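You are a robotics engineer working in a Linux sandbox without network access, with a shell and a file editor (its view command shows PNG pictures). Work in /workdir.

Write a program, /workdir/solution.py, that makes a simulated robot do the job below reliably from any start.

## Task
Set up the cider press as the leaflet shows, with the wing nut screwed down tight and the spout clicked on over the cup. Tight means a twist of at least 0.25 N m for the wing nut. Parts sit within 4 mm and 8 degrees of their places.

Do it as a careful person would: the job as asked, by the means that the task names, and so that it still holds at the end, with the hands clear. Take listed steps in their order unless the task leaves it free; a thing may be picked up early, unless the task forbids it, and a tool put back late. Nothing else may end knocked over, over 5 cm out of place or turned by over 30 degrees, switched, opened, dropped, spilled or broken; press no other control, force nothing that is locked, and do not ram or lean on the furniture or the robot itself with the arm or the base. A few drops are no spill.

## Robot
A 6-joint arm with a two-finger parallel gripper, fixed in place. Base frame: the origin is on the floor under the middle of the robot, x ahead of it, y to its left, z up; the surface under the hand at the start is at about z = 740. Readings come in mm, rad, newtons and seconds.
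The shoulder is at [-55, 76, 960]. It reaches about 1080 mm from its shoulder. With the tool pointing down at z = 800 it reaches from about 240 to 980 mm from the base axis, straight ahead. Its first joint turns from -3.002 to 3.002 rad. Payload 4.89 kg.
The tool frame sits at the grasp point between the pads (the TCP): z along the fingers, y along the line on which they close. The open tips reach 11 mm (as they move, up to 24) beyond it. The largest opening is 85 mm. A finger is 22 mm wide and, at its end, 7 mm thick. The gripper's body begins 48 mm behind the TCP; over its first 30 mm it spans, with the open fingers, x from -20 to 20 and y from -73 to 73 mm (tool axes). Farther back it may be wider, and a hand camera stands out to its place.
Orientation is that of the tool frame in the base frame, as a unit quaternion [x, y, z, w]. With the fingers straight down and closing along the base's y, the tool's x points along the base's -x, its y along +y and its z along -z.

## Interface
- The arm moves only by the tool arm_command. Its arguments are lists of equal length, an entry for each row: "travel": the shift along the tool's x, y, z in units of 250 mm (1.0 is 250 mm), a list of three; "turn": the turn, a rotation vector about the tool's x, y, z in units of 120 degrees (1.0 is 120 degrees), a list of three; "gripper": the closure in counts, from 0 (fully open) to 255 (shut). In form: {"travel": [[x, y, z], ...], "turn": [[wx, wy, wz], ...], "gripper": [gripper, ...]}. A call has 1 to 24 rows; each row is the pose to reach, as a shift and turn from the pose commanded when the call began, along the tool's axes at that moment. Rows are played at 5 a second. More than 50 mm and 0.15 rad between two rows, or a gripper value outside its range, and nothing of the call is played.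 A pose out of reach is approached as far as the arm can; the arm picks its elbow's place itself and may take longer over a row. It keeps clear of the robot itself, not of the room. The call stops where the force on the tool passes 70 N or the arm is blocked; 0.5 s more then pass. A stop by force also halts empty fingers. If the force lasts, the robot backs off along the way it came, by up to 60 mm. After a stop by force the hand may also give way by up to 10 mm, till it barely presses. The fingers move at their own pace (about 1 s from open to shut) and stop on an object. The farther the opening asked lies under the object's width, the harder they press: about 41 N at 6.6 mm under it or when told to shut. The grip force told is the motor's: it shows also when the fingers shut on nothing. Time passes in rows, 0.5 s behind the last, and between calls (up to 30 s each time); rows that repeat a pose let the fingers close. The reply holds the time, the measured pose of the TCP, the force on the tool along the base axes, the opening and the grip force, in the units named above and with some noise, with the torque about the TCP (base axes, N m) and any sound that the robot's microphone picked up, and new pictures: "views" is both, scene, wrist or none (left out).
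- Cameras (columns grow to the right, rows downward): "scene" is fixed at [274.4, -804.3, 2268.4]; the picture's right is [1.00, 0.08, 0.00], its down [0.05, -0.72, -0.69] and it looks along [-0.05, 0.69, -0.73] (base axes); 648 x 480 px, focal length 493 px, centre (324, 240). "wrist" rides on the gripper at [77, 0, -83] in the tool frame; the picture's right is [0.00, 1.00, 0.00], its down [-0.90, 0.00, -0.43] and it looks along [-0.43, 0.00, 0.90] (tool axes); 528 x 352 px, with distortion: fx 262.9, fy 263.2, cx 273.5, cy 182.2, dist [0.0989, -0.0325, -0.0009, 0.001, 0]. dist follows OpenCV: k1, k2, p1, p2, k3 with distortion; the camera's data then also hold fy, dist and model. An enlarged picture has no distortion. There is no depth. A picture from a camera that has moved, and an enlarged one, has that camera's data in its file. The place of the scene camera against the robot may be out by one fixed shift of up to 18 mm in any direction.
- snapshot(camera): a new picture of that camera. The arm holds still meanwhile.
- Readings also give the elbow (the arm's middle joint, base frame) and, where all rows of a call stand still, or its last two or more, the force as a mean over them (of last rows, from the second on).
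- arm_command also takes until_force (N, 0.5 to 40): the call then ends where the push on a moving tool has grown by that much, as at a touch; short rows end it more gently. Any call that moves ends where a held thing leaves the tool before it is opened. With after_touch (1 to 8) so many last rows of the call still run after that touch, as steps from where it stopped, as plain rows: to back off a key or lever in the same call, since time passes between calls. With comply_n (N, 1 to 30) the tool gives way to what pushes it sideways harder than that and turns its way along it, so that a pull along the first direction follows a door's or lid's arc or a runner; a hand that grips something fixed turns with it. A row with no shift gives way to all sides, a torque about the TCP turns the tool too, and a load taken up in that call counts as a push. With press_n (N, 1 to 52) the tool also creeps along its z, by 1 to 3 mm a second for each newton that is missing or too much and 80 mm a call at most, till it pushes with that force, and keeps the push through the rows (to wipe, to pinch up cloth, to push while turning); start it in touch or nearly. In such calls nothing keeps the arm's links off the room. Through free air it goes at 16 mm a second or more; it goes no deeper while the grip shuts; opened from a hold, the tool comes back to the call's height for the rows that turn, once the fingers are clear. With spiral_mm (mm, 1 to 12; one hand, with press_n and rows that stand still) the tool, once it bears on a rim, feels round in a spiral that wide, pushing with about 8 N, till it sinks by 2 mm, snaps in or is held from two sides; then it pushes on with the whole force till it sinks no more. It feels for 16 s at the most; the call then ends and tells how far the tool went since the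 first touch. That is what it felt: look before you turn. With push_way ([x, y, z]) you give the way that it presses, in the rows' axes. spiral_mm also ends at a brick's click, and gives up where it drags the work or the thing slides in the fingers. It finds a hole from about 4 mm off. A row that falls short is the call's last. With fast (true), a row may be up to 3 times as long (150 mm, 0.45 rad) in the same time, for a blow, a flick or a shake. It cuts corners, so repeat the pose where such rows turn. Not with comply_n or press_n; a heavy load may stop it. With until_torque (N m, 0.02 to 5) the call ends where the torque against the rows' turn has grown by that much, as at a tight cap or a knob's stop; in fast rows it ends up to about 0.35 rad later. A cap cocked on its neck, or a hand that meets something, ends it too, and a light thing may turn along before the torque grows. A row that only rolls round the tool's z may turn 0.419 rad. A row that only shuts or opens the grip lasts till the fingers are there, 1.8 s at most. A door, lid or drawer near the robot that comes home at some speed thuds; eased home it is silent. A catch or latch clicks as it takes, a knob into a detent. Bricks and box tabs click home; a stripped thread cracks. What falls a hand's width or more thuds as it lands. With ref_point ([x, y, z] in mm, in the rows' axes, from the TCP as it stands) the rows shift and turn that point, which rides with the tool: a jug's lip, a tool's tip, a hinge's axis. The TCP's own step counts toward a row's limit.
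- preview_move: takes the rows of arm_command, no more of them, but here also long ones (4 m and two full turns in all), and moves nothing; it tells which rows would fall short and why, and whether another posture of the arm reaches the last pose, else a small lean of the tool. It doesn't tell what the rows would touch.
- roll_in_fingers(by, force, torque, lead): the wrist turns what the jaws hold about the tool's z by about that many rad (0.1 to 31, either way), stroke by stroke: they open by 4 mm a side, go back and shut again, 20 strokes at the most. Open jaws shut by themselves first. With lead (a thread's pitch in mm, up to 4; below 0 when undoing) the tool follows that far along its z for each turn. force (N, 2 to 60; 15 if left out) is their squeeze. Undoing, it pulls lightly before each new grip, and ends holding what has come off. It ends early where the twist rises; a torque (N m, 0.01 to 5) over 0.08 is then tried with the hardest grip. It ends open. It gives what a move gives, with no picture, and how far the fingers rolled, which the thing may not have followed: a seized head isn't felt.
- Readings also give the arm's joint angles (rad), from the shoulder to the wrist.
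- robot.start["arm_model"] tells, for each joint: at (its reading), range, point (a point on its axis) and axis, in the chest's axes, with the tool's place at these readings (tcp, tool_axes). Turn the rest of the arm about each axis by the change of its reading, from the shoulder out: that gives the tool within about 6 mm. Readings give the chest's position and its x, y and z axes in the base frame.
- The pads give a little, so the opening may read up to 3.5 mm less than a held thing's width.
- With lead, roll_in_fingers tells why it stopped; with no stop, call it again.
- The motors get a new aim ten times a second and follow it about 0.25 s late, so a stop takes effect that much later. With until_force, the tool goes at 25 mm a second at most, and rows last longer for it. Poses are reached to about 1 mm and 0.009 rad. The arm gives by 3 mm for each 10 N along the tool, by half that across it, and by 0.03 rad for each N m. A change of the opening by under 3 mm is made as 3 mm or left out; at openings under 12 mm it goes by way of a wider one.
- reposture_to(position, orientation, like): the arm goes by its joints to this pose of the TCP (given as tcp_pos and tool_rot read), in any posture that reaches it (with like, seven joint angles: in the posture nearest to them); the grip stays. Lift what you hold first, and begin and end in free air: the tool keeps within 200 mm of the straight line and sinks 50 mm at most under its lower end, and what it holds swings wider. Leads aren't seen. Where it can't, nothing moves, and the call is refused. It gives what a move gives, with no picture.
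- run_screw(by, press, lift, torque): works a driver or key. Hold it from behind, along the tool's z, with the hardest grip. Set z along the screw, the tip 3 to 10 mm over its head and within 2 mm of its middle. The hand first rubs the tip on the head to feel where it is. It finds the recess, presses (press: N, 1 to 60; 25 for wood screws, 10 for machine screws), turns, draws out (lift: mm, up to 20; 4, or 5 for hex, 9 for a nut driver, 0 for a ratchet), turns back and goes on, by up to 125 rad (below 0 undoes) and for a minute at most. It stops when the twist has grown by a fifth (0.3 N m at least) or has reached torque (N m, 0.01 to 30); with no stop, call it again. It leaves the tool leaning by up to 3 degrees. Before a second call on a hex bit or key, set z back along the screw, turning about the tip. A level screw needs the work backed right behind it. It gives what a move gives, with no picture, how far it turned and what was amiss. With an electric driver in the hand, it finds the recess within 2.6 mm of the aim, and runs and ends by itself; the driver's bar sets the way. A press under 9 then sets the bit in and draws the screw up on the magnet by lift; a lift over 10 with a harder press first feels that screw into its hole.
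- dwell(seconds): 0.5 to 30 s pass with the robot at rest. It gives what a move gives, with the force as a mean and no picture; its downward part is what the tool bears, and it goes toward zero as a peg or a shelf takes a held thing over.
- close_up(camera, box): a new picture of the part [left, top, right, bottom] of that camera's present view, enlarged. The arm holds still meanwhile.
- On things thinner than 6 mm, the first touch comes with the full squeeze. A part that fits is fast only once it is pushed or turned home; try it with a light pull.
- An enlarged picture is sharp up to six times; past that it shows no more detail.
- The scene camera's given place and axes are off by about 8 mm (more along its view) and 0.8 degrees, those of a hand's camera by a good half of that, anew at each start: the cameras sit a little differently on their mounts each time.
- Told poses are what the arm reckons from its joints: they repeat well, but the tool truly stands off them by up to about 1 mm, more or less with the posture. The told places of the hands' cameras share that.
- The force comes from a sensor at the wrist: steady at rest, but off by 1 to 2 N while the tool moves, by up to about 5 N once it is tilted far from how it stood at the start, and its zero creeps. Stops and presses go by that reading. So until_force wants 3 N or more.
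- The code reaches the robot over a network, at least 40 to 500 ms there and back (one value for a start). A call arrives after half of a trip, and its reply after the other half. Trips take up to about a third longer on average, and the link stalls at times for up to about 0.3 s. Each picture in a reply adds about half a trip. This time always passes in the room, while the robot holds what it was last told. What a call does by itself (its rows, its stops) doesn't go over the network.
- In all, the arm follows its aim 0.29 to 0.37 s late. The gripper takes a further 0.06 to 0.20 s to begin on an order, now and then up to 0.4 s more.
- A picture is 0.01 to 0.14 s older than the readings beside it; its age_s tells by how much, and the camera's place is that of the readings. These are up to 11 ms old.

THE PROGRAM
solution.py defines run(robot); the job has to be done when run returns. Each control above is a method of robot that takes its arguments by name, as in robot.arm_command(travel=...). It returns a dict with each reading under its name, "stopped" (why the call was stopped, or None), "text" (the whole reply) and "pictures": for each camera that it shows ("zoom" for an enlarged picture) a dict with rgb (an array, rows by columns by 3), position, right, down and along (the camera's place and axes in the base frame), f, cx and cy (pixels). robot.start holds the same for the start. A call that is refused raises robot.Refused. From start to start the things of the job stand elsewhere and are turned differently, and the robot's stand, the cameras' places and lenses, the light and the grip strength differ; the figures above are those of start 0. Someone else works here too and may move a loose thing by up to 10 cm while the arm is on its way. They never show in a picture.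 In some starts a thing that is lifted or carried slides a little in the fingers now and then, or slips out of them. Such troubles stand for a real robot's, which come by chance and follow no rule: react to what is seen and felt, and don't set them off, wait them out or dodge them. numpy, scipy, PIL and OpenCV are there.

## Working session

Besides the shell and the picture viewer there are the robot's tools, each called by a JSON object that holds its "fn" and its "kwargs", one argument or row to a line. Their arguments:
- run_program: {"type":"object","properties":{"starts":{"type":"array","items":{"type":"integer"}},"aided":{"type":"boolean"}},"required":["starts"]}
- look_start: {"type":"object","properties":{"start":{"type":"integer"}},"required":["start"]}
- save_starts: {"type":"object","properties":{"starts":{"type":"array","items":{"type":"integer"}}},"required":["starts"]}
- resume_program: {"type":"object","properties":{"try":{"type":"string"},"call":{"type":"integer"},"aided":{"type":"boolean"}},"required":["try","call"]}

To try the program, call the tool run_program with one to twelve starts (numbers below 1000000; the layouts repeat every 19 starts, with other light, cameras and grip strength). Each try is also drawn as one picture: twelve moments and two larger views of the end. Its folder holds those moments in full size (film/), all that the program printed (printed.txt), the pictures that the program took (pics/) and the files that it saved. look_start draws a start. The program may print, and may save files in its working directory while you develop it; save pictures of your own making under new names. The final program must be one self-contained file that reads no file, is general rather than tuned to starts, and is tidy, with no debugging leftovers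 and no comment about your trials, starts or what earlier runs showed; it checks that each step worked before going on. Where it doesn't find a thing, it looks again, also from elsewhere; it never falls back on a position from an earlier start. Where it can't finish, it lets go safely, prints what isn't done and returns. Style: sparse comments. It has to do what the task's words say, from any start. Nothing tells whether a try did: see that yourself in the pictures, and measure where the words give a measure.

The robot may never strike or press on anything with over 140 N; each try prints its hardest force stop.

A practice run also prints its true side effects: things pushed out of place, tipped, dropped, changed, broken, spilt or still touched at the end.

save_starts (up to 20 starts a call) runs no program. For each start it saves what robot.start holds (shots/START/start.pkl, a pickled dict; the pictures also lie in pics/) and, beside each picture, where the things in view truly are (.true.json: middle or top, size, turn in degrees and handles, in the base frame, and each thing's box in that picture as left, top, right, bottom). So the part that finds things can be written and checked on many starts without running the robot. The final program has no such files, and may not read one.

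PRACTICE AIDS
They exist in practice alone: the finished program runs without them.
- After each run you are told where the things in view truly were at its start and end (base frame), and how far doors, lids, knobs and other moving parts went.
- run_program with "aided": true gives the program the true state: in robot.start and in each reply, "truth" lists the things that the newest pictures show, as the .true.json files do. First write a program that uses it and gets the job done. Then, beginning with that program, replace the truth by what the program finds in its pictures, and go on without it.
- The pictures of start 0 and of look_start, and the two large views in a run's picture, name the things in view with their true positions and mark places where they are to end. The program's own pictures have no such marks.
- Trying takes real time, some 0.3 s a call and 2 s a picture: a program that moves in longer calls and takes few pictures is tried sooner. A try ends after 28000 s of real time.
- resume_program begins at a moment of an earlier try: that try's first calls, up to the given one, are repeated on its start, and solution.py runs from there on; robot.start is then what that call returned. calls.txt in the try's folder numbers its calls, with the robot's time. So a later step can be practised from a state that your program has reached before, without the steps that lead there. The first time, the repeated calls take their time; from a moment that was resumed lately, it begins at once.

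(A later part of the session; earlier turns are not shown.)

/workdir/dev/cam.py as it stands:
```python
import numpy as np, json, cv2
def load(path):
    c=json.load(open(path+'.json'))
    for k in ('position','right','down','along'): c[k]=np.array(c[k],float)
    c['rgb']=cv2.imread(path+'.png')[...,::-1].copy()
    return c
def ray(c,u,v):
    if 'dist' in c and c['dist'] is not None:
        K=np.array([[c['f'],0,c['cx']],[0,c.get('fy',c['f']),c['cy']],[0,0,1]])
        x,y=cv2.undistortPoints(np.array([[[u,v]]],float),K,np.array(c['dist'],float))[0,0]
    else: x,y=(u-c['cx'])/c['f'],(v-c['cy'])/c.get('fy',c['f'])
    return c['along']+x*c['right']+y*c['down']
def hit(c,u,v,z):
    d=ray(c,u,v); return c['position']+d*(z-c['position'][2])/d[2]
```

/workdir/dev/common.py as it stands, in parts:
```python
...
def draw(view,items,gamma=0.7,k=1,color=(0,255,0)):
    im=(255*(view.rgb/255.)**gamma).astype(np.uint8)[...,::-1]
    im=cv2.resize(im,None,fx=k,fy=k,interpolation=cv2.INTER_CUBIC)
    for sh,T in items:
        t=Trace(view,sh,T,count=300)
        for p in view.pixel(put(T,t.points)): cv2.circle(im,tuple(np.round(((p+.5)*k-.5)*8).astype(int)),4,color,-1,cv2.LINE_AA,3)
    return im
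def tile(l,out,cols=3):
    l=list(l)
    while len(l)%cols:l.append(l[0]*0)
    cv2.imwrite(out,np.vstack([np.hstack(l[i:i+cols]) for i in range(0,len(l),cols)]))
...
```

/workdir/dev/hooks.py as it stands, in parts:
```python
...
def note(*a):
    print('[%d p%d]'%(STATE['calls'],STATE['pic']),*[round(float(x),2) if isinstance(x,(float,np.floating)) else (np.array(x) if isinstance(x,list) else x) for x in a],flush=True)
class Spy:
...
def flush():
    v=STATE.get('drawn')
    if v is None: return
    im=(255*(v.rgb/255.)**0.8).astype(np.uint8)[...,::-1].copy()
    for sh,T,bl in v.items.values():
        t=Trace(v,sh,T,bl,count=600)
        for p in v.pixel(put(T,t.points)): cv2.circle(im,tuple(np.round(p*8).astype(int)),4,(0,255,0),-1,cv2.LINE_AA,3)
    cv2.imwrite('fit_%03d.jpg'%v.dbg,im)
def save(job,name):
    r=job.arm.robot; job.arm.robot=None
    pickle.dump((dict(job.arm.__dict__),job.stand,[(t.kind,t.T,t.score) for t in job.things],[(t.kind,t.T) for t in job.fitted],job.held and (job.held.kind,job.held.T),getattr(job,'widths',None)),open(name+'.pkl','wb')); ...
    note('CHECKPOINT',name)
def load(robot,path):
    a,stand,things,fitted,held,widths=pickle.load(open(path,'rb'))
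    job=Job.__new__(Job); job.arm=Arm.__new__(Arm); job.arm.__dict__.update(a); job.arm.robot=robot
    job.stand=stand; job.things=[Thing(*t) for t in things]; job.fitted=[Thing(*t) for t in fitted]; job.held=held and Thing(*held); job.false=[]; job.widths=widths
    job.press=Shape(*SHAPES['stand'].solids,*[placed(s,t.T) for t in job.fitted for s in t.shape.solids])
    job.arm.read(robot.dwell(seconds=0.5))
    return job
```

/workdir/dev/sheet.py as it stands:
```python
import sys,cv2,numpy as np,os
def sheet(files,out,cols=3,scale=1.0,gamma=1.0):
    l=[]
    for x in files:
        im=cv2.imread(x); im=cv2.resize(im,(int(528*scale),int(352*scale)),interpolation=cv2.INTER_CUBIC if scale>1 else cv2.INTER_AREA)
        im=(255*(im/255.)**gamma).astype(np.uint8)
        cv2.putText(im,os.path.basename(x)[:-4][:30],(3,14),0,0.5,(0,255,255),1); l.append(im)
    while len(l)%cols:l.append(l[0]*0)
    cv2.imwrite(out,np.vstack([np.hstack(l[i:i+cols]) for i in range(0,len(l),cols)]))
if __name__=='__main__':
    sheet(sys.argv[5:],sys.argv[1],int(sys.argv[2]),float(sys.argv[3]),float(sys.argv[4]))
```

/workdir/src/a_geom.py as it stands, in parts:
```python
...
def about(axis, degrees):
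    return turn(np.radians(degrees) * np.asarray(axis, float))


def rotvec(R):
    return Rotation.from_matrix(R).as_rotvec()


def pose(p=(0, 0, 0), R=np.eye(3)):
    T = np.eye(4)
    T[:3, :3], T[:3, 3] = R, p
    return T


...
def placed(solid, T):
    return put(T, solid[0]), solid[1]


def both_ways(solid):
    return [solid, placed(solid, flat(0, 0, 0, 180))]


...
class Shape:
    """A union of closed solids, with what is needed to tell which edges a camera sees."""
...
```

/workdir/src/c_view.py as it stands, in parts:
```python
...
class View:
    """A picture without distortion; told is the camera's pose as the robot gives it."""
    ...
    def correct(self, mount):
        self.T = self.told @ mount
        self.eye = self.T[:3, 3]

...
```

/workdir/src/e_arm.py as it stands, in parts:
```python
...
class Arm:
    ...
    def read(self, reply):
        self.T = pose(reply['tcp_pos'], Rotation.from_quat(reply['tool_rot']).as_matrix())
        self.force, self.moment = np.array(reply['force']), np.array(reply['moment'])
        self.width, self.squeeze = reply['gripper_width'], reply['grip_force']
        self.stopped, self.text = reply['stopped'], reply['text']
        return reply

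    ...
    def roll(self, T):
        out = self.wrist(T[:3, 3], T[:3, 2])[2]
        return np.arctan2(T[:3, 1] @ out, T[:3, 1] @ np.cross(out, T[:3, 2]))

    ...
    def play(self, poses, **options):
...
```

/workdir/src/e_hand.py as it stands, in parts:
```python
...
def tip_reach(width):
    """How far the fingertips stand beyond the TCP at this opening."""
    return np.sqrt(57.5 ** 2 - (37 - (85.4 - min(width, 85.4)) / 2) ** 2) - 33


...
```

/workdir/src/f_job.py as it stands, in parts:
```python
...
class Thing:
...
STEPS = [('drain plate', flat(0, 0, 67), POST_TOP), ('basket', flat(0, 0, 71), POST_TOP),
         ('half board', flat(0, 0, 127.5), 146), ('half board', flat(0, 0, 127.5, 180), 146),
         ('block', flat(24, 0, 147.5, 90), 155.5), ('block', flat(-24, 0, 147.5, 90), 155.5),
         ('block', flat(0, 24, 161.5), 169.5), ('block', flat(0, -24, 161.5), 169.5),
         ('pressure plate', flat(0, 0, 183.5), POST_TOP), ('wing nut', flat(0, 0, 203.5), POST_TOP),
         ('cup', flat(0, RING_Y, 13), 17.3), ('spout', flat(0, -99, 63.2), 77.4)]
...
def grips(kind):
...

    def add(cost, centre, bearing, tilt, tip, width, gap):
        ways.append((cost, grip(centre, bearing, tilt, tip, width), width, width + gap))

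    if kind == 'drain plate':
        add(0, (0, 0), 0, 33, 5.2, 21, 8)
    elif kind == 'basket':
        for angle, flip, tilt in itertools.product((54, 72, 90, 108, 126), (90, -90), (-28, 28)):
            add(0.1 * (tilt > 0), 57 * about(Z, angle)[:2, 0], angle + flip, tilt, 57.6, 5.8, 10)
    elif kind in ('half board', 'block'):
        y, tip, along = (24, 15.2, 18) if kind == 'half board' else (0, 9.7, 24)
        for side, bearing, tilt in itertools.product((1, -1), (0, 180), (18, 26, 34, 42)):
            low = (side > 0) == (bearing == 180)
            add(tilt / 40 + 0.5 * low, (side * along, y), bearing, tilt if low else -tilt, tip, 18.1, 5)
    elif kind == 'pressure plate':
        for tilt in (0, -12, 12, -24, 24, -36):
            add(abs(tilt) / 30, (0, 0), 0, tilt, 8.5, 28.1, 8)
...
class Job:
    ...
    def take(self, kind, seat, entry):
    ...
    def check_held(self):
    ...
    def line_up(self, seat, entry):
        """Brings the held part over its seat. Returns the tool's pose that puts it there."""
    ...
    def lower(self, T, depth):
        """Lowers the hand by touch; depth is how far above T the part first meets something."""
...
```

{"fn": "run_program", "kwargs": {
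  "starts": [0]
}}

```text
start 0: the program ran to its end; ended at 470 s after 228 calls; force stops 0; side effects: none; picture: runs/008_start0/film.png
truly, at the start (base frame, mm): cider press stand middle [614.0, 317.0, 852.0], turned -45.0 degrees; drain plate middle [421.0, 414.0, 756.0], turned -45.0 degrees; apple pulp basket middle [412.0, 582.0, 783.0], turned -45.0 degrees; half board middle [818.0, 228.0, 760.0], turned -45.0 degrees; half board middle [914.0, 132.0, 760.0], turned -45.0 degrees; press block middle [690.0, 163.0, 757.0], turned 45.0 degrees; press block middle [724.0, 129.0, 757.0], turned 45.0 degrees; press block middle [746.0, 50.0, 757.0], turned -24.0 degrees; press block middle [815.0, 141.0, 757.0], turned 147.0 degrees; pressure plate middle [872.0, 45.0, 756.0], turned -45.0 degrees; cider cup middle [552.0, 511.0, 766.0], turned 120.0 degrees; wing nut middle [822.0, -89.0, 754.0], turned -3.0 degrees; juice spout middle [270.0, 487.0, 758.0], turned 22.0 degrees; painted tray middle [412.0, 504.0, 747.0], turned -45.0 degrees; coffee jug middle [337.0, 973.0, 975.0], turned 45.0 degrees
truly, at the end (base frame, mm): cider press stand middle [614.0, 317.0, 852.0], turned -45.0 degrees; drain plate middle [638.0, 340.0, 818.0], turned -45.0 degrees; apple pulp basket middle [638.0, 340.0, 849.0], turned -45.0 degrees; half board middle [660.0, 362.0, 885.0], turned -45.0 degrees; half board middle [617.0, 319.0, 885.0], turned 135.0 degrees; press block middle [655.0, 358.0, 916.0], turned 135.0 degrees; press block middle [621.0, 358.0, 902.0], turned 45.0 degrees; press block middle [621.0, 324.0, 916.0], turned -45.0 degrees; press block middle [655.0, 324.0, 902.0], turned -135.0 degrees; pressure plate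 middle [639.0, 341.0, 937.0], turned 45.0 degrees; cider cup middle [552.0, 511.0, 766.0], turned 120.0 degrees; wing nut middle [822.0, -89.0, 754.0], turned -3.0 degrees; juice spout middle [270.0, 487.0, 758.0], turned 22.0 degrees; cider press leaflet middle [864.0, 571.0, 873.0], turned -34.0 degrees; painted tray middle [801.0, 115.0, 747.0], turned -45.0 degrees; painted tray middle [412.0, 504.0, 747.0], turned -45.0 degrees
 0.05 0.03] stopped in row 5: the force on the tool changed by as much as was asked; the commanded pose now lies on the row's line, as far along as the tool got
[184 p51] stand [ 0.21 -0.11 -0.16] -45.43 0.06 0.57
[184 p51] seated block [-0.31 -0.    3.29] 0.44 -0.35 0.73
[184 p51] CHECKPOINT s7
[184 p51] plan block 0.73
[187 p52] refit block 0.72 0.77 2.79 2.52 [ 0.99 -0.21 -2.36]
[187 p52] plan block 0.45
[189 p53] refit block 0.84 0.86 1.66 0.89 [ 0.74 -0.23 -2.22]
[189 p53] refit block 0.76 0.79 1.56 0.89 [ 0.02 -0.02  0.07]
[193 p53] gripped 18.1 39.9 [-0.1  0.9  0.5] [-0.25  0.08 -0.46]
[194 p53] lifted 18.1 40.0 [-0.1  0.2 -0.8] [-0.02 -0.02  0.02]
[196 p54] held [-0.07 -0.55 -0.87] [-0.18  0.7   0.76] 0.79
[197 p55] stand [0.01 0.1  0.27] -45.38 0.01 0.54
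[197 p55] off [ 0.7  -0.76 -1.43] [-0.02  1.04  0.79]
[199 p55] lower 11.0 [-0.28 -1.11 11.15] [ 0.2  0.3 -0.8] [-0.03  0.03  0.06] None
[200 p55] lower 3 [-0.18  0.79  3.95] [0.  0.3 2. ] [0.08 0.07 0.08] None
[201 p55] lower -3 [0.02 0.49 3.95] [0.4 0.3 0.7] [-0.06 -0.02  0.08] stopped in row 5: the force on the tool changed by as much as was asked; the commanded pose now lies on the row's line, as far along as the tool got
[206 p56] stand [ 0.06 -0.1   0.33] -45.39 0.07 0.56
[206 p56] seated block [-0.71  0.11  3.19] 0.31 0.38 0.77
[206 p56] CHECKPOINT s8
[206 p56] plan pressure plate -0.17
[208 p57] refit pressure plate 0.79 0.8 0.47 -0.18 [0.32 0.51 0.04]
[208 p57] plan pressure plate -0.2
[210 p58] refit pressure plate 0.79 0.8 0.24 -0.07 [-0.16  0.02  0.02]
[210 p58] refit pressure plate 0.78 0.78 0.3 -0.16 [ 0.06 -0.03 -0.07]
[214 p58] gripped 26.5 40.1 [ 0.2 -0.6  0.9] [-0.3  -0.45 -0.1 ]
[215 p58] lifted 26.5 39.9 [ 0.3  0.  -2.4] [0.01 0.04 0.  ]
[217 p59] held [0.08 1.15 0.07] [ 0.3  0.1 -0.1] 0.79
[218 p60] stand [-0.12  0.19  0.26] -45.43 0.09 0.55
[218 p60] off [-0.44 -0.65 -0.88] [ 0.17 -0.13 -0.2 ]
[220 p60] lower 42.9 [-0.44 -0.18 42.98] [ 0.5 -0.1 -1.6] [0.   0.05 0.04] None
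[221 p60] lower 31.9 [-0.04 -0.28 31.98] [ 0.4 -0.1 -1.6] [0.02 0.04 0.05] None
[222 p60] lower 4 [0.16 0.42 3.98] [ 0.2  0.1 -1.7] [-0.01  0.03  0.04] None
[223 p60] lower -3 [0.16 0.32 3.28] [ 0.4  0.  -1.7] [0.01 0.04 0.04] stopped in row 5: the force on the tool changed by as much as was asked; the commanded pose now lies on the row's line, as far along as the tool got
[228 p61] stand [0.37 0.21 0.49] -45.54 0.05 0.43
[228 p61] seated pressure plate [0.17 0.15 2.22] 0.31 0.0 0.74
[228 p61] CHECKPOINT s9
```

```bash
cd /workdir; grep -v "refit\|plan " runs/008_start0/printed.txt | sed 's/stopped in row.*/STOP/' | cut -c1-170 | head -120; ls runs/008_start0 | head -100 | tr '\n' ' '
```

```text
[2 p1] spot stand [640.08 346.78 736.48] -45.2 0.66
[4 p2] calibration view 0.7
[7 p3] calibration view 0.7
[9 p4] calibration view 0.7
[11 p5] calibration view 0.73
[14 p6] calibration view 0.68
[14 p6] mount [-3.29 -0.64 -5.56] [ 0.31 -0.23 -0.08] [636.22 340.17 739.41] -45.36 [0.71 0.68 0.65 0.7  0.68]
[18 p8] found tray [-276.1   -46.98    7.  ] 0.47
[18 p8] found basket [-329.2     9.65   43.5 ] 0.65
[18 p8] found drain plate [-203.99 -103.41   16.79] 0.8
[18 p8] found cup [-180.25   58.12   26.2 ] 0.63
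[18 p8] found wing nut [-295.18   73.93   20.5 ] 0.41
[18 p8] found spout [-364.26 -161.13   18.28] 0.58
[21 p10] found tray [272.47 -40.02   7.  ] 0.57
[21 p10] found half board [343.11  49.78  20.1 ] 0.78
[21 p10] found half board [207.45  49.59  20.17] 0.78
[21 p10] found pressure plate [375.5  -41.77  15.74] 0.73
[21 p10] found block [163.05 -86.72  17.39] 0.73
[21 p10] found block [266.03 -14.26  17.48] 0.71
[21 p10] found block [ 282.22 -126.46   17.31] 0.66
[21 p10] found block [210.79 -86.74  17.27] 0.65
[21 p10] CHECKPOINT s0
[29 p12] gripped 22.0 41.1 [-0.8 -1.1 -0.6] [ 1.   -0.33 -0.34]
[30 p12] lifted 22.0 40.9 [-0.9 -0.8 -2.5] [ 0.14 -0.07  0.04]
[32 p13] held [-0.28  1.3   0.38] [ 0.06 -0.    0.05] 0.71
[33 p14] stand [-0.51  0.91  0.52] -45.35 0.02 0.61
[33 p14] off [ 0.88  0.5  -0.52] [-0.01  0.43  0.03]
[35 p14] lower 159.4 [  0.47  -0.09 159.54] [-1.  -0.7 -2.2] [ 0.1  -0.08  0.07] None
[36 p14] lower 148.4 [ -0.13   0.11 148.44] [-1.1 -1.1 -1.7] [ 0.12 -0.07  0.08] None
[38 p14] lower 4 [-0.03  0.21  4.44] [-0.9 -0.8 -1.8] [ 0.1  -0.05  0.08] None
[39 p14] lower -3 [ 0.07 -0.39 -0.26] [-1.2 -0.2  0.2] [ 0.08 -0.13  0.04] STOP
[44 p15] stand [-0.19 -0.04  0.39] -45.34 0.06 0.62
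[44 p15] seated drain plate [ 0.2  -0.88  0.29] 0.72 -0.0 0.8
[44 p15] CHECKPOINT s1
[52 p17] gripped 6.9 41.0 [-1.2  0.1  1.7] [0.54 0.81 1.81]
[53 p17] lifted 6.9 40.8 [-0.2  0.1 -6.6] [ 0.09 -0.27  0.03]
[55 p18] held [ 4.01  1.11 -0.25] [-1.78 -0.11 -2.92] 0.48
[56 p19] stand [-0.14 -0.54  0.24] -45.18 0.02 0.66
[56 p19] off [ 2.07 -1.79  2.38] [-0.35  0.56 -3.55]
[58 p20] held [ 0.15  0.37 -0.16] [-0.04  0.28 -0.17] 0.5
[59 p21] stand [-0.11 -0.09  0.23] -45.28 0.05 0.65
[59 p21] off [0.11 0.25 0.85] [ 0.18 -0.33 -0.09]
[61 p21] lower 155.4 [ -0.48   0.64 156.22] [-0.1  0.  -6.4] [ 0.08 -0.27  0.06] None
[62 p21] lower 144.4 [  0.22  -0.46 144.02] [-1.   0.4 -5.9] [-0.02 -0.36 -0.01] None
[64 p21] lower 4 [ 0.22 -0.16  4.32] [-0.7  0.  -5.9] [ 0.03 -0.32  0.01] None
[65 p21] lower -3 [ 0.42 -0.06  0.12] [ 0.  -0.4 -3.5] [ 0.02 -0.2   0.07] STOP
[70 p22] stand [ 0.14 -0.22 -0.09] -45.2 0.11 0.63
[70 p22] seated basket [ 0.01 -0.02  0.04] 0.05 0.07 0.64
[70 p22] CHECKPOINT s2
[78 p24] gripped 18.1 40.6 [ 1.1 -0.9  2. ] [0.28 0.15 0.34]
[79 p24] lifted 18.1 40.7 [ 0.5 -0.9  0.4] [0.16 0.08 0.01]
[81 p25] held [-0.25  1.46  0.37] [-0.3  -0.09  0.19] 0.81
[82 p26] stand [0.74 0.11 0.03] -45.34 0.18 0.57
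[82 p26] off [0.64 0.38 0.54] [0.47 0.21 0.35]
[84 p26] lower 21.5 [ 0.03 -0.56 22.06] [-0.2 -1.   1. ] [0.2  0.   0.06] None
[85 p26] lower 10.5 [-0.07  0.04 10.06] [ 0.2 -0.8  0.8] [0.17 0.06 0.03] None
[86 p26] lower 4 [0.03 0.04 4.06] [ 0.  -0.1  1. ] [0.06 0.04 0.02] None
[87 p26] lower -3 [0.13 0.34 3.26] [-0.1 -0.7  1.7] [ 0.1  -0.01  0.03] STOP
[92 p27] stand [ 0.03 -0.12 -0.17] -45.4 0.08 0.6
[92 p27] seated half board [-0.12  0.43  2.5 ] 0.68 -0.03 0.82
[92 p27] CHECKPOINT s3
[100 p29] gripped 18.1 39.6 [ 0.3 -0.6  1.6] [ 0.58 -0.15  0.3 ]
[101 p29] lifted 18.1 39.3 [ 0.2 -1.   0.2] [0.19 0.02 0.03]
[104 p30] held [ 1.21 -0.81  0.9 ] [-0.24  0.13  0.31] 0.83
[105 p31] stand [0.21 0.26 0.24] -45.4 0.01 0.6
[105 p31] off [-1.23 -0.16  1.23] [ 0.2  -0.15  0.33]
[107 p31] lower 21.5 [ 0.75 -0.27 22.36] [-0.1  0.7 -1. ] [-0.09  0.    0.05] None
[108 p31] lower 10.5 [-0.65 -0.27 10.06] [-0.3  0.1 -0.9] [-0.01 -0.02  0.04] None
[109 p31] lower 4 [0.05 0.93 4.06] [ 0.   0.5 -0.6] [-0.07 -0.02  0.06] None
[110 p31] lower -3 [0.15 0.43 3.26] [0.  0.1 0.3] [-0.08  0.03  0.08] STOP
[115 p32] stand [-0.05 -0.37  0.25] -45.35 0.06 0.58
[115 p32] seated half board [-0.03  0.31  2.17] 0.99 0.0 0.84
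[115 p32] CHECKPOINT s4
[123 p34] gripped 18.1 40.5 [-0.3  0.4  0. ] [ 0.47 -0.01 -0.54]
[124 p34] lifted 18.1 40.4 [ 0.5  0.2 -1.2] [-0.01  0.09  0.03]
[126 p35] held [ 0.27  0.85 -0.32] [0.76 0.18 0.72] 0.82
[127 p36] stand [-0.23  0.35 -0.12] -45.29 0.07 0.56
[127 p36] off [1.76 1.11 0.64] [-1.08  0.3   0.89]
[129 p37] held [-0.08  0.36  0.01] [ 0.28  0.2  -0.1 ] 0.83
[130 p38] stand [ 0.04  0.13 -0.18] -45.29 0.05 0.57
[130 p38] off [-0.56  0.23 -0.1 ] [-0.19  0.35 -0.26]
[132 p38] lower 11.0 [ 0.12  0.11 10.92] [0.6 0.4 0.6] [-0.02  0.01  0.  ] None
[133 p38] lower 3 [0.12 0.21 4.12] [1.3 0.4 3.1] [-0.06  0.09 -0.01] None
[134 p38] lower -3 [-0.08  0.11  3.92] [1.  0.  1.4] [ 0.04  0.04 -0.02] STOP
[139 p39] stand [ 0.1  -0.13 -0.06] -45.29 0.03 0.51
[139 p39] seated block [-0.03 -0.23  3.45] 0.44 -0.38 0.69
[139 p39] CHECKPOINT s5
[147 p41] gripped 18.1 40.4 [1.2 0.1 1.5] [0.25 0.16 0.48]
[148 p41] lifted 18.1 40.6 [0.9 0.  0.2] [ 0.04  0.04 -0.04]
[150 p42] held [0.94 1.02 0.22] [0.37 0.79 0.45] 0.82
[151 p43] stand [-0.01 -0.3   0.66] -45.4 0.06 0.58
[151 p43] off [ 1.77 -1.51 -0.15] [ 0.37 -0.79  0.33]
[153 p44] held [ 0.17  0.24 -0.07] [-0.32  0.18 -0.1 ] 0.8
[154 p45] stand [ 0.04 -0.01  0.5 ] -45.48 0.09 0.59
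[154 p45] off [-0.06 -0.41 -0.85] [-0.44 -0.11 -0.37]
[156 p45] lower 11.0 [-0.44  0.33 10.48] [0.9 0.2 1.3] [ 0.02  0.03 -0.03] None
[157 p45] lower 3 [0.16 0.53 3.98] [0.7 0.3 4.2] [-0.07  0.12 -0.05] None
[158 p45] lower -3 [0.16 0.43 3.28] [0.6 0.2 2.2] [ 0.02 -0.03 -0.01] STOP
[163 p46] stand [ 0.01 -0.03  0.42] -45.3 0.04 0.55
[163 p46] seated block [-0.16  0.36  3.37] 0.51 -0.41 0.72
[163 p46] CHECKPOINT s6
[171 p48] gripped 18.1 41.1 [0.6 0.3 1.5] [ 0.22 -0.02  0.17]
[172 p48] lifted 18.1 41.1 [0.7 0.4 0.5] [-0.03  0.03 -0.03]
[174 p49] held [-2.02  1.24 -0.39] [0.82 0.42 0.52] 0.85
[175 p50] stand [-0.13  0.37 -0.18] -45.42 0.06 0.52
[175 p50] off [-0.84 -0.64 -1.36] [ 1.3  -0.38  0.41]
[177 p50] lower 11.0 [ 0.82 -0.03 11.08] [ 0.3 -1.   1.2] [0.2  0.07 0.05] None
[178 p50] lower 3 [-0.18 -0.13  3.58] [ 0.8 -0.4  3.2] [ 0.02 -0.01  0.02] None
[179 p50] lower -3 [-0.38 -0.03  3.48] [ 0.4 -0.3  2.3] [0.12 0.05 0.03] STOP
[184 p51] stand [ 0.21 -0.11 -0.16] -45.43 0.06 0.57
[184 p51] seated block [-0.31 -0.    3.29] 0.44 -0.35 0.73
[184 p51] CHECKPOINT s7
[193 p53] gripped 18.1 39.9 [-0.1  0.9  0.5] [-0.25  0.08 -0.46]
[194 p53] lifted 18.1 40.0 [-0.1  0.2 -0.8] [-0.02 -0.02  0.02]
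[196 p54] held [-0.07 -0.55 -0.87] [-0.18  0.7   0.76] 0.79
[197 p55] stand [0.01 0.1  0.27] -45.38 0.01 0.54
[197 p55] off [ 0.7  -0.76 -1.43] [-0.02  1.04  0.79]
[199 p55] lower 11.0 [-0.28 -1.11 11.15] [ 0.2  0.3 -0.8] [-0.03  0.03  0.06] None
[200 p55] lower 3 [-0.18  0.79  3.95] [0.  0.3 2. ] [0.08 0.07 0.08] None
[201 p55] lower -3 [0.02 0.49 3.95] [0.4 0.3 0.7] [-0.06 -0.02  0.08] STOP
calls.txt film film.png fit_001.jpg fit_002.jpg fit_003.jpg fit_004.jpg fit_005.jpg fit_006.jpg fit_008.jpg fit_010.jpg fit_011.jpg fit_012.jpg fit_013.jpg fit_014.jpg fit_015.jpg fit_016.jpg fit_017.jpg fit_018.jpg fit_019.jpg fit_020.jpg fit_021.jpg fit_022.jpg fit_023.jpg fit_024.jpg fit_025.jpg fit_026.jpg fit_027.jpg fit_028.jpg fit_029.jpg fit_030.jpg fit_031.jpg fit_032.jpg fit_033.jpg fit_034.jpg fit_035.jpg fit_036.jpg fit_037.jpg fit_038.jpg fit_039.jpg fit_040.jpg fit_041.jpg fit_042.jpg fit_043.jpg fit_044.jpg fit_045.jpg fit_046.jpg fit_047.jpg fit_048.jpg fit_049.jpg fit_050.jpg fit_051.jpg fit_052.jpg fit_053.jpg fit_054.jpg fit_055.jpg fit_056.jpg fit_057.jpg fit_058.jpg fit_059.jpg fit_060.jpg fit_061.jpg log.txt pics printed.txt s0.pkl s1.pkl s2.pkl s3.pkl s4.pkl s5.pkl s6.pkl s7.pkl s8.pkl s9.pkl solution.py 
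```

View /workdir/runs/008_start0/film.png

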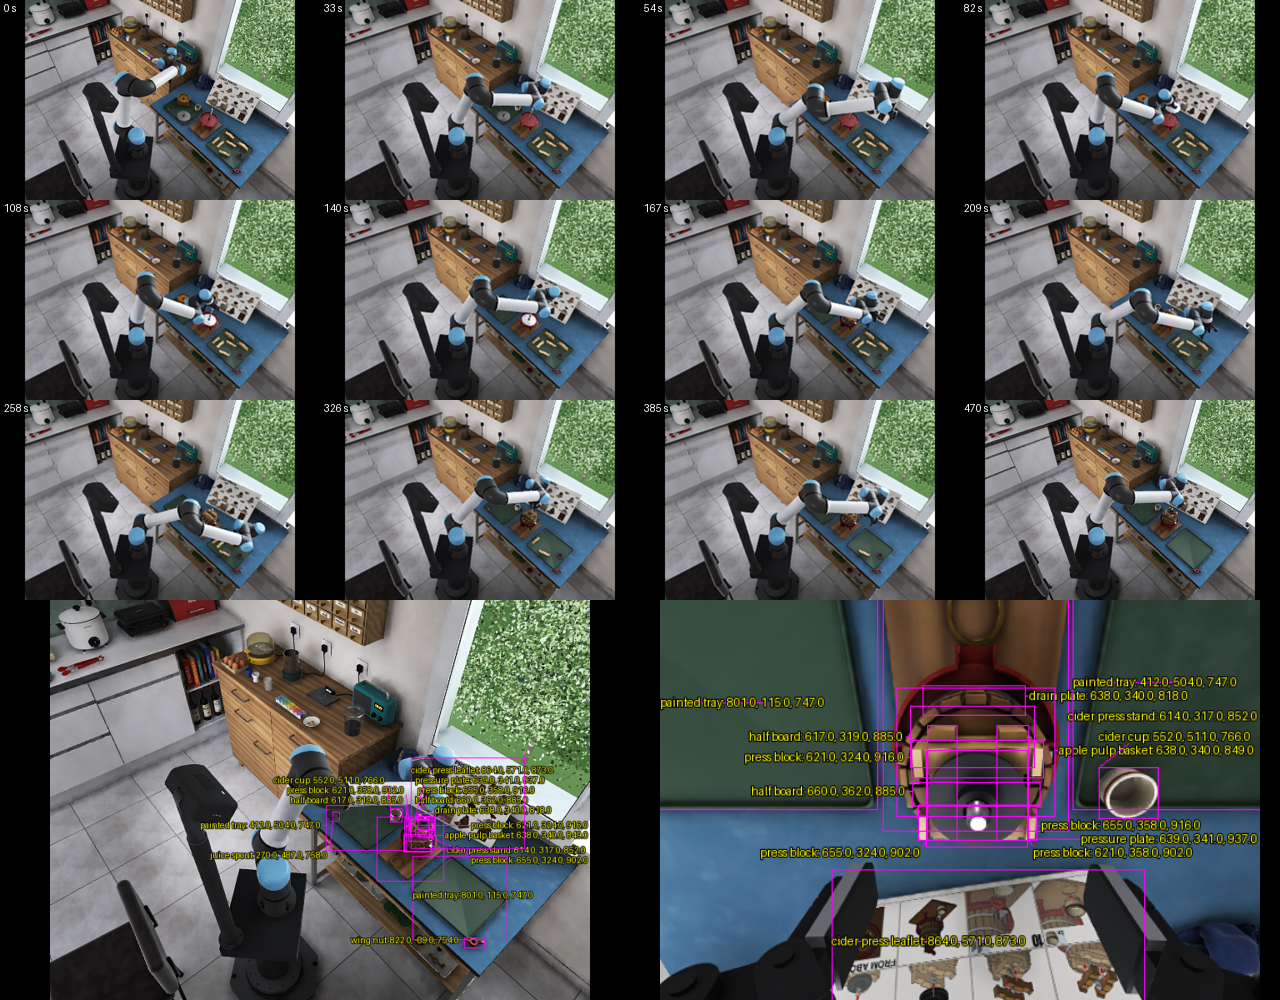

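```bash
cd /workdir; python3 dev/sheet.py /tmp/a.png 3 1.2 1 runs/008_start0/fit_0{13,14,17,18,19,22,25,26,27,36,59,61}.jpg
```

```text
(no output)
```

View /tmp/a.png

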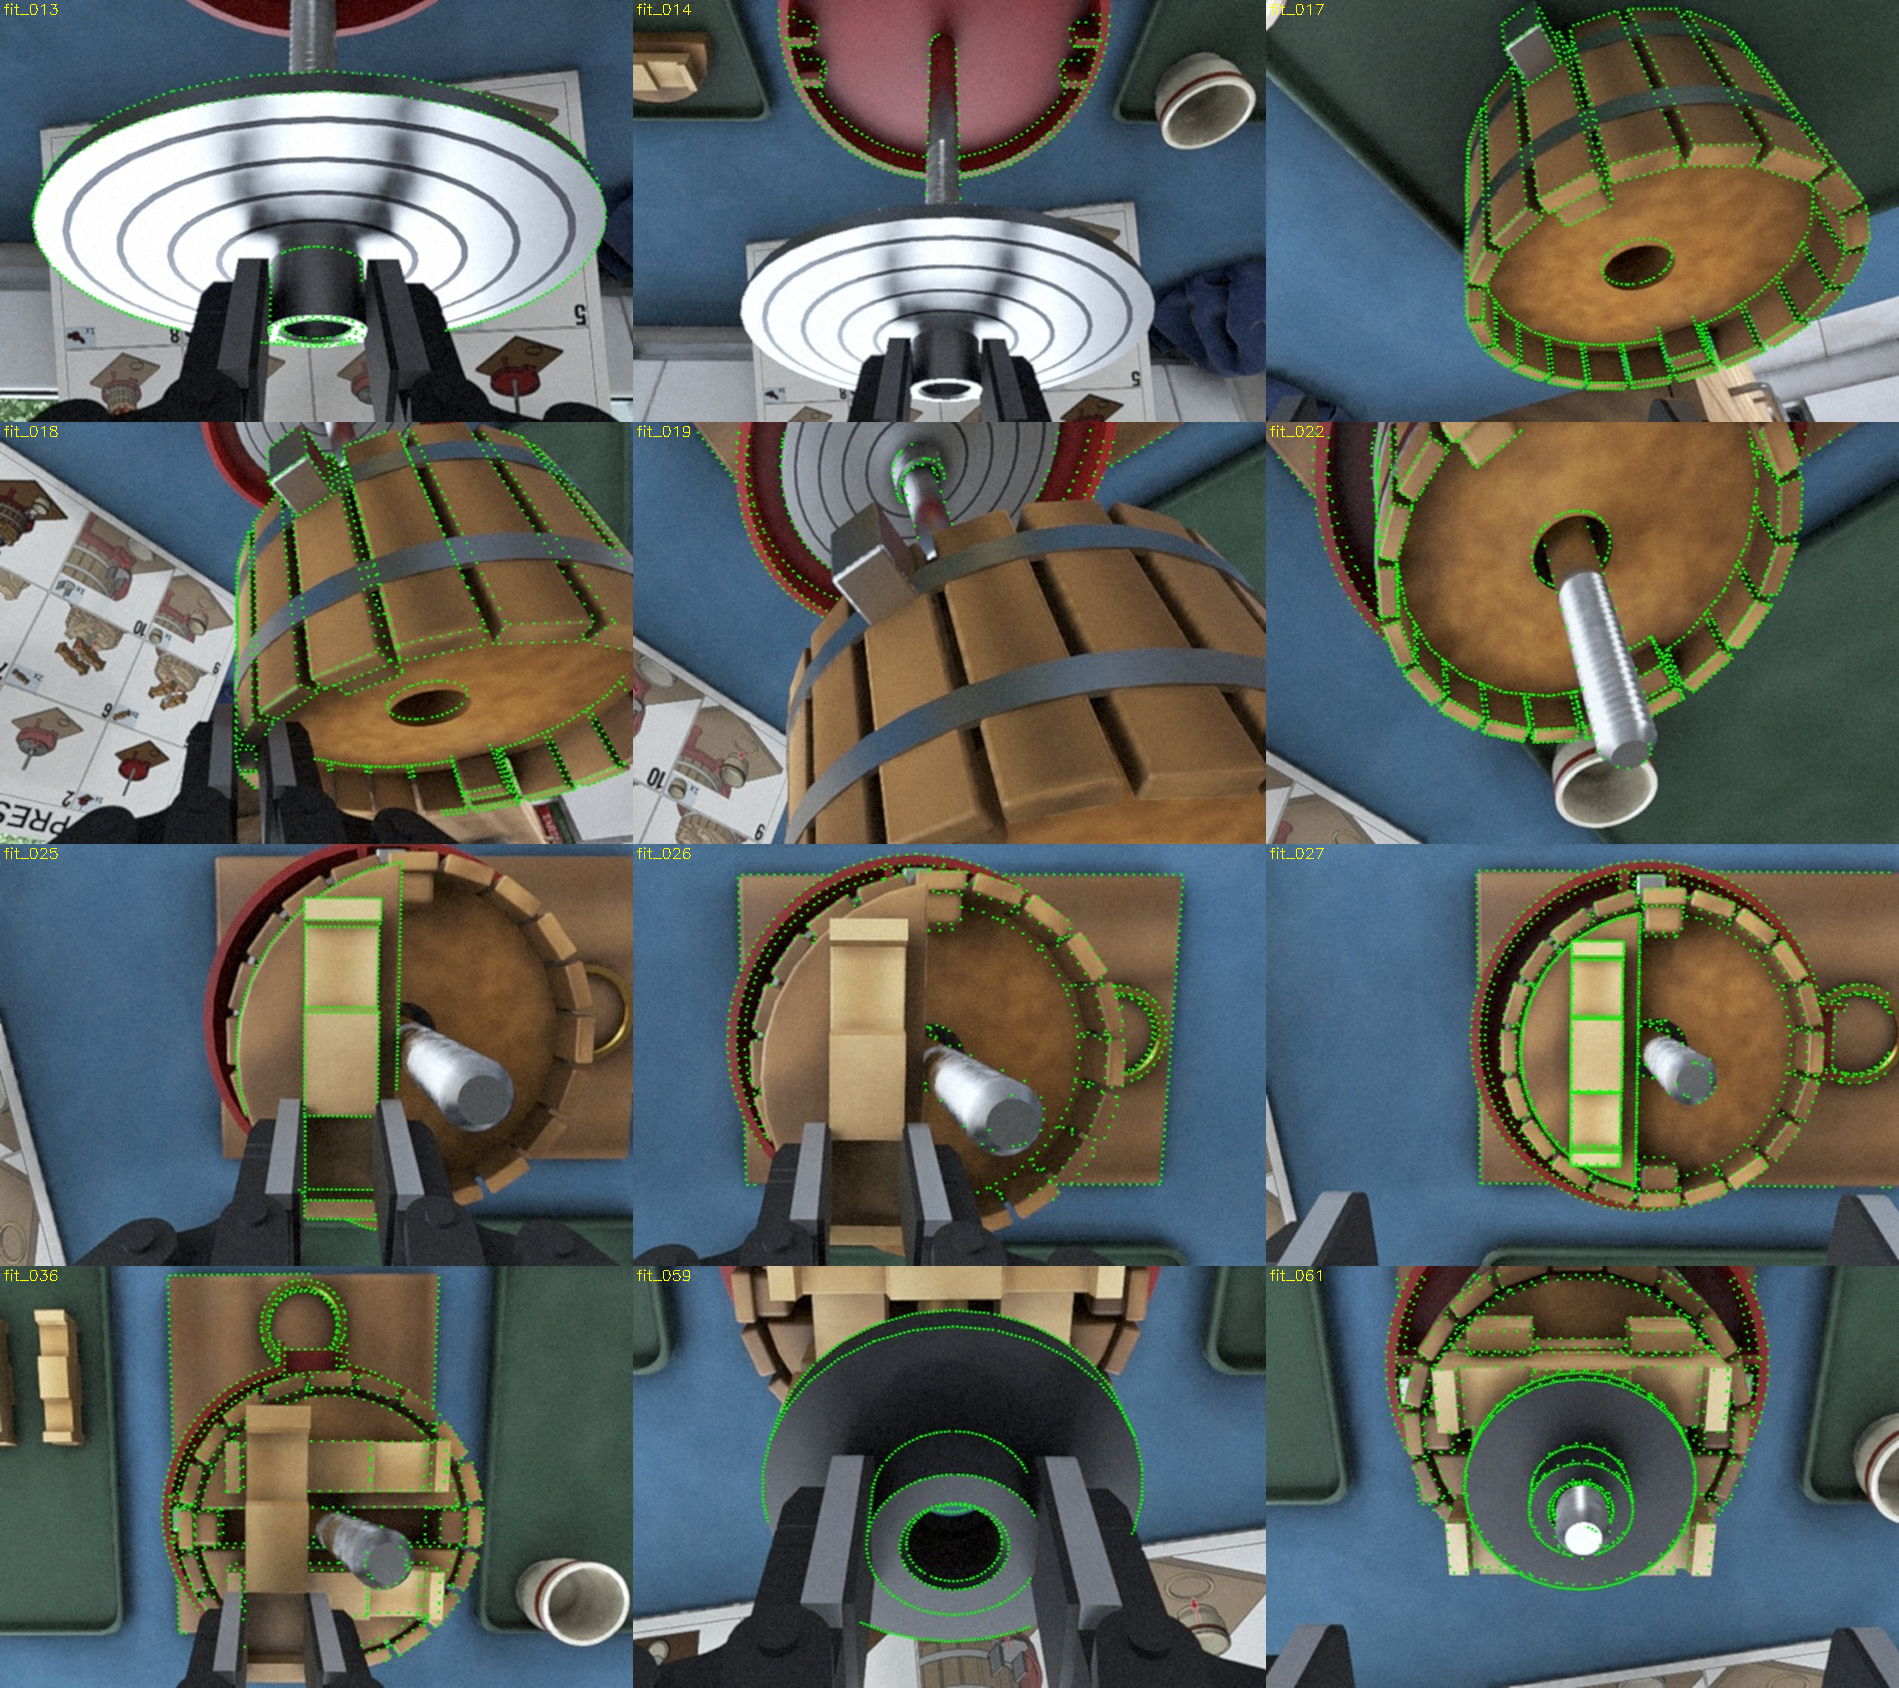

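```bash
cd /workdir; sed -i 's/127\.5/130.8/g; s/147\.5/150.8/g; s/161\.5/164.8/g; s/155\.5/158.8/g; s/169\.5/172.8/g; s/183\.5/186.8/; s/203\.5/206.8/; s/57\.6, 5\.8/60.6, 5.8/' src/f_job.py; tail -3 runs/008_start0/calls.txt; grep -A1 "^\[223\]" runs/008_start0/log.txt
cat > solution.py <<'E'
exec(open('/workdir/dev/hooks.py').read())
def run(robot):
    job=load(Spy(robot),'/workdir/runs/008_start0/s9.pkl'); arm=job.arm
    job.fitted=[Thing(t.kind,pose(st[1][:3,3],t.T[:3,:3])) for t,st in zip(job.fitted,STEPS)]
    job.press=Shape(*SHAPES['stand'].solids,*[placed(s,t.T) for t in job.fitted for s in t.shape.solids])
    job.things=[t for t in job.things if t.kind!='wing nut']
    try:
        kind,seat,entry=STEPS[9]
        job.take(kind,seat,entry)
        PERIOD['wing nut']=0
        ease=job.ease; job.ease=lambda T,l: ease(T,l)+3*abs(arm.roll(T)+1.7)
        T,seat=job.line_up(seat,entry)
        save(job,'n0')
        left=job.lower(T,entry-seat[2,3])
        save(job,'n1')
        job.check_held()
        note('roll',arm.roll(arm.T))
        for k in range(8):
            arm.play([arm.T@pose(R=about(Z,22.5*i)) for i in (1,)],press_n=5)
            note('turn',arm.T[:3,3]-T[:3,3],arm.force,arm.moment,arm.width,arm.roll(arm.T),arm.stopped)
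        job.check_held()
        save(job,'n2')
    finally: flush()
E
```

```text
226 467.0 s arm_command
227 469.0 s arm_command
228 469.4 s close_up
[223] arm_command {'until_force': 5}
   clock: 461.3 | tcp_pos: [637.7, 340.1, 958.9] | tool_rot: [-0.379, 0.925, 0.005, 0.001] | force: [0.4, 0.0, -1.7] | moment: [0.01, 0.04, 0.04] | gripper_width: 26.5 | grip_force: 40.3 | joint angles: [0.326, 0.463, 0.0, 1.471, 1.936, 1.56, -0.45] | elbow: [236.8, 68.1, 1339.9] | joints allow a turn about the tool's z of: [3.491, -2.618] | chest position: [-0.0, -0.0, 960.1] | chest axes: [[1.0, 0.0, 0.0], [0.0, 1.0, 0.0], [0.0, 0.0, 1.0]] | stopped in row 5: the force on the tool changed by as much as was asked; the commanded pose now lies on the row's line, as far along as the tool got
```

{"fn": "resume_program", "kwargs": {
  "try": "008_start0",
  "call": 228
}}

```text
start 0: the program ran to its end; ended at 530 s after 36 calls; force stops 0; side effects: cider nut is still touched; picture: runs/009_start0/film.png
truly, at the start (base frame, mm): cider press stand middle [614.0, 317.0, 852.0], turned -45.0 degrees; drain plate middle [421.0, 414.0, 756.0], turned -45.0 degrees; apple pulp basket middle [412.0, 582.0, 783.0], turned -45.0 degrees; half board middle [818.0, 228.0, 760.0], turned -45.0 degrees; half board middle [914.0, 132.0, 760.0], turned -45.0 degrees; press block middle [690.0, 163.0, 757.0], turned 45.0 degrees; press block middle [724.0, 129.0, 757.0], turned 45.0 degrees; press block middle [746.0, 50.0, 757.0], turned -24.0 degrees; press block middle [815.0, 141.0, 757.0], turned 147.0 degrees; pressure plate middle [872.0, 45.0, 756.0], turned -45.0 degrees; cider cup middle [552.0, 511.0, 766.0], turned 120.0 degrees; wing nut middle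 [822.0, -89.0, 754.0], turned -3.0 degrees; juice spout middle [270.0, 487.0, 758.0], turned 22.0 degrees; painted tray middle [412.0, 504.0, 747.0], turned -45.0 degrees; coffee jug middle [337.0, 973.0, 975.0], turned 45.0 degrees
truly, at the end (base frame, mm): cider press stand middle [614.0, 317.0, 852.0], turned -45.0 degrees; drain plate middle [638.0, 340.0, 818.0], turned -46.0 degrees; apple pulp basket middle [638.0, 340.0, 849.0], turned -45.0 degrees; half board middle [660.0, 362.0, 885.0], turned -45.0 degrees; half board middle [617.0, 319.0, 885.0], turned 135.0 degrees; press block middle [655.0, 358.0, 916.0], turned 135.0 degrees; press block middle [622.0, 358.0, 902.0], turned 45.0 degrees; press block middle [621.0, 324.0, 916.0], turned -45.0 degrees; press block middle [655.0, 323.0, 902.0], turned -135.0 degrees; pressure plate middle [639.0, 341.0, 937.0], turned 45.0 degrees; cider cup middle [552.0, 511.0, 766.0], turned 120.0 degrees; wing nut middle [638.0, 341.0, 971.0], turned -150.0 degrees; juice spout middle [270.0, 487.0, 758.0], turned 22.0 degrees; cider press leaflet middle [864.0, 571.0, 873.0], turned -34.0 degrees; painted tray middle [412.0, 504.0, 747.0], turned -45.0 degrees; painted tray middle [801.0, 115.0, 747.0], turned -45.0 degrees
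[8 p4] found wing nut [ 435.27 -171.51   14.55] 0.7
[8 p4] plan wing nut -0.12
[10 p5] refit wing nut 0.77 0.78 0.74 0.46 [0.77 0.27 0.01]
[10 p5] plan wing nut -0.2
[12 p6] refit wing nut 0.87 0.88 0.4 -0.16 [ 0.23  0.33 -0.23]
[12 p6] refit wing nut 0.77 0.79 0.51 0.17 [-0.04 -0.14  0.23]
[16 p6] gripped 73.6 40.3 [ 0.5 -0.3  1.7] [0.01 0.18 0.64]
[17 p6] lifted 73.6 40.9 [ 0.4 -0.2 -1.3] [0.02 0.06 0.02]
[19 p7] held [-0.64  0.85  0.72] [ 0.55  0.63 -0.44] 0.83
[20 p8] stand [-0.32 -0.5  -0.11] -45.42 0.04 0.64
[20 p8] off [-1.26  1.61  2.29] [-0.85 -0.69 -0.19]
[22 p9] held [-0.26  0.33  0.34] [-0.01 -0.08  0.12] 0.83
[23 p10] stand [-0.2  -0.02 -0.15] -45.41 0.04 0.64
[23 p10] off [0.01 0.28 0.6 ] [ 0.17 -0.02 -0.16]
[24 p10] CHECKPOINT n0
[25 p10] lower 19.6 [ 0.71  0.47 19.4 ] [ 0.1 -0.2 -0.7] [0.02 0.01 0.06] None
[26 p10] lower 8.6 [-0.29  0.37 10.8 ] [0.3 0.5 0.5] [-0.04  0.08  0.04] stopped in row 8: the force on the tool changed by as much as was asked; the commanded pose now lies on the row's line, as far along as the tool got
[26 p10] CHECKPOINT n1
[27 p11] held [ 0.48  0.08 -0.07] [ 0.02  0.28 -0.03] 0.84
[27 p11] roll -1.75
[28 p11] turn [-0.39  0.27 10.7 ] [-0.3  2.8  2.1] [0.13 0.04 0.09] 73.6 -1.36 None
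[29 p11] turn [-0.59  0.27 10.6 ] [-1.8  2.5  4.2] [ 0.06 -0.23  0.09] 73.6 -0.97 None
[30 p11] turn [-0.69  0.37 10.5 ] [-2.3  3.3  4.7] [-0.3  -0.45  0.09] 73.6 -0.58 None
[31 p11] turn [-0.79  0.47 10.3 ] [-3.9  2.3  5. ] [-0.03 -0.03  0.08] 73.6 -0.19 None
[32 p11] turn [-0.79  0.67 10.2 ] [-3.4  3.   4.7] [-0.02  0.06  0.09] 73.6 0.2 None
[33 p11] turn [-0.79  0.87 10.1 ] [-4.3  2.5  4.8] [ 0.23 -0.03  0.08] 73.6 0.6 None
[34 p11] turn [-0.79  0.97 10.  ] [-4.6  1.8  3.1] [ 0.3  -0.23  0.08] 73.6 0.99 None
[35 p11] turn [-0.69  1.07  9.8 ] [1.2 3.4 2.6] [ 0.33 -0.26  0.09] 73.6 1.39 None
[36 p12] held [ 0.94 -2.5  -0.24] [-0.25 -1.28 -0.07] 0.85
[36 p12] CHECKPOINT n2
```

```bash
cd /workdir; cat > /tmp/t5.py <<'E'
exec(open('/workdir/dev/common.py').read())
import pickle
cal=pickle.load(open('/tmp/cal.pkl','rb'))
ims=[]
def pads(w):
    e=tip_reach(w); return Shape(*both_ways(box(-11,11,w/2,w/2+6.5,e-37.5,e)))
for s in range(10):
    st=pickle.load(open(f'/workdir/shots/{s}/start.pkl','rb'))
    v=View(st['pictures']['wrist']); T=pose(st['tcp_pos'],Rotation.from_quat(st['tool_rot']).as_matrix())
    v.correct(cal[s][1]); sh=pads(st['gripper_width'])
    U,sc=fit(sh,T,[v],(3,3,3,.3,.3,.3),T[:3,:3],count=600)
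    D=inv(T)@U; print(s,st['gripper_width'],D[:3,3],np.degrees(rotvec(D[:3,:3])),round(sc,2),cal[s][1][:3,3])
    if s<4: ims.append(draw(v,[(sh,U)],k=3)[600:1056,300:1350])
tile(ims,'/tmp/a.png',2)
E
python3 /tmp/t5.py
```

```text
0 85.3 [2.59 0.03 0.45] [-0.    0.    0.03] 0.58 [-3.87 -1.25 -5.21]
1 85.2 [ 0.48  1.6  -0.04] [-0.06 -0.06 -0.01] 0.63 [ 2.5  -0.95  5.82]
2 85.1 [-0.63  0.72 -1.62] [ 0.02 -0.07 -0.14] 0.59 [-2.23 -2.26 -3.27]
3 85.0 [-0.09  0.58 -0.64] [ 0.06 -0.02  0.05] 0.61 [-5.28 -1.1   4.52]
4 85.2 [ 2.1   0.73 -0.02] [-0.09  0.04  0.11] 0.65 [-0.31 -0.13 -0.02]
5 85.2 [-1.78 -2.3   1.81] [-0.01  0.03 -0.02] 0.66 [-1.09  0.94 -3.78]
6 85.1 [ 0.62  1.27 -0.4 ] [-0.13 -0.02  0.04] 0.61 [-5.77  2.66 -2.42]
7 85.2 [ 1.88 -1.05 -2.45] [-0.08 -0.01  0.1 ] 0.68 [-1.22  3.19 -2.55]
8 85.2 [ 0.91  2.15 -1.09] [ 0.12  0.   -0.14] 0.69 [1.12 3.27 9.93]
9 85.1 [-0.04  2.45 -2.42] [-0.23 -0.04 -0.01] 0.61 [ 2.47 -1.94  3.98]
```

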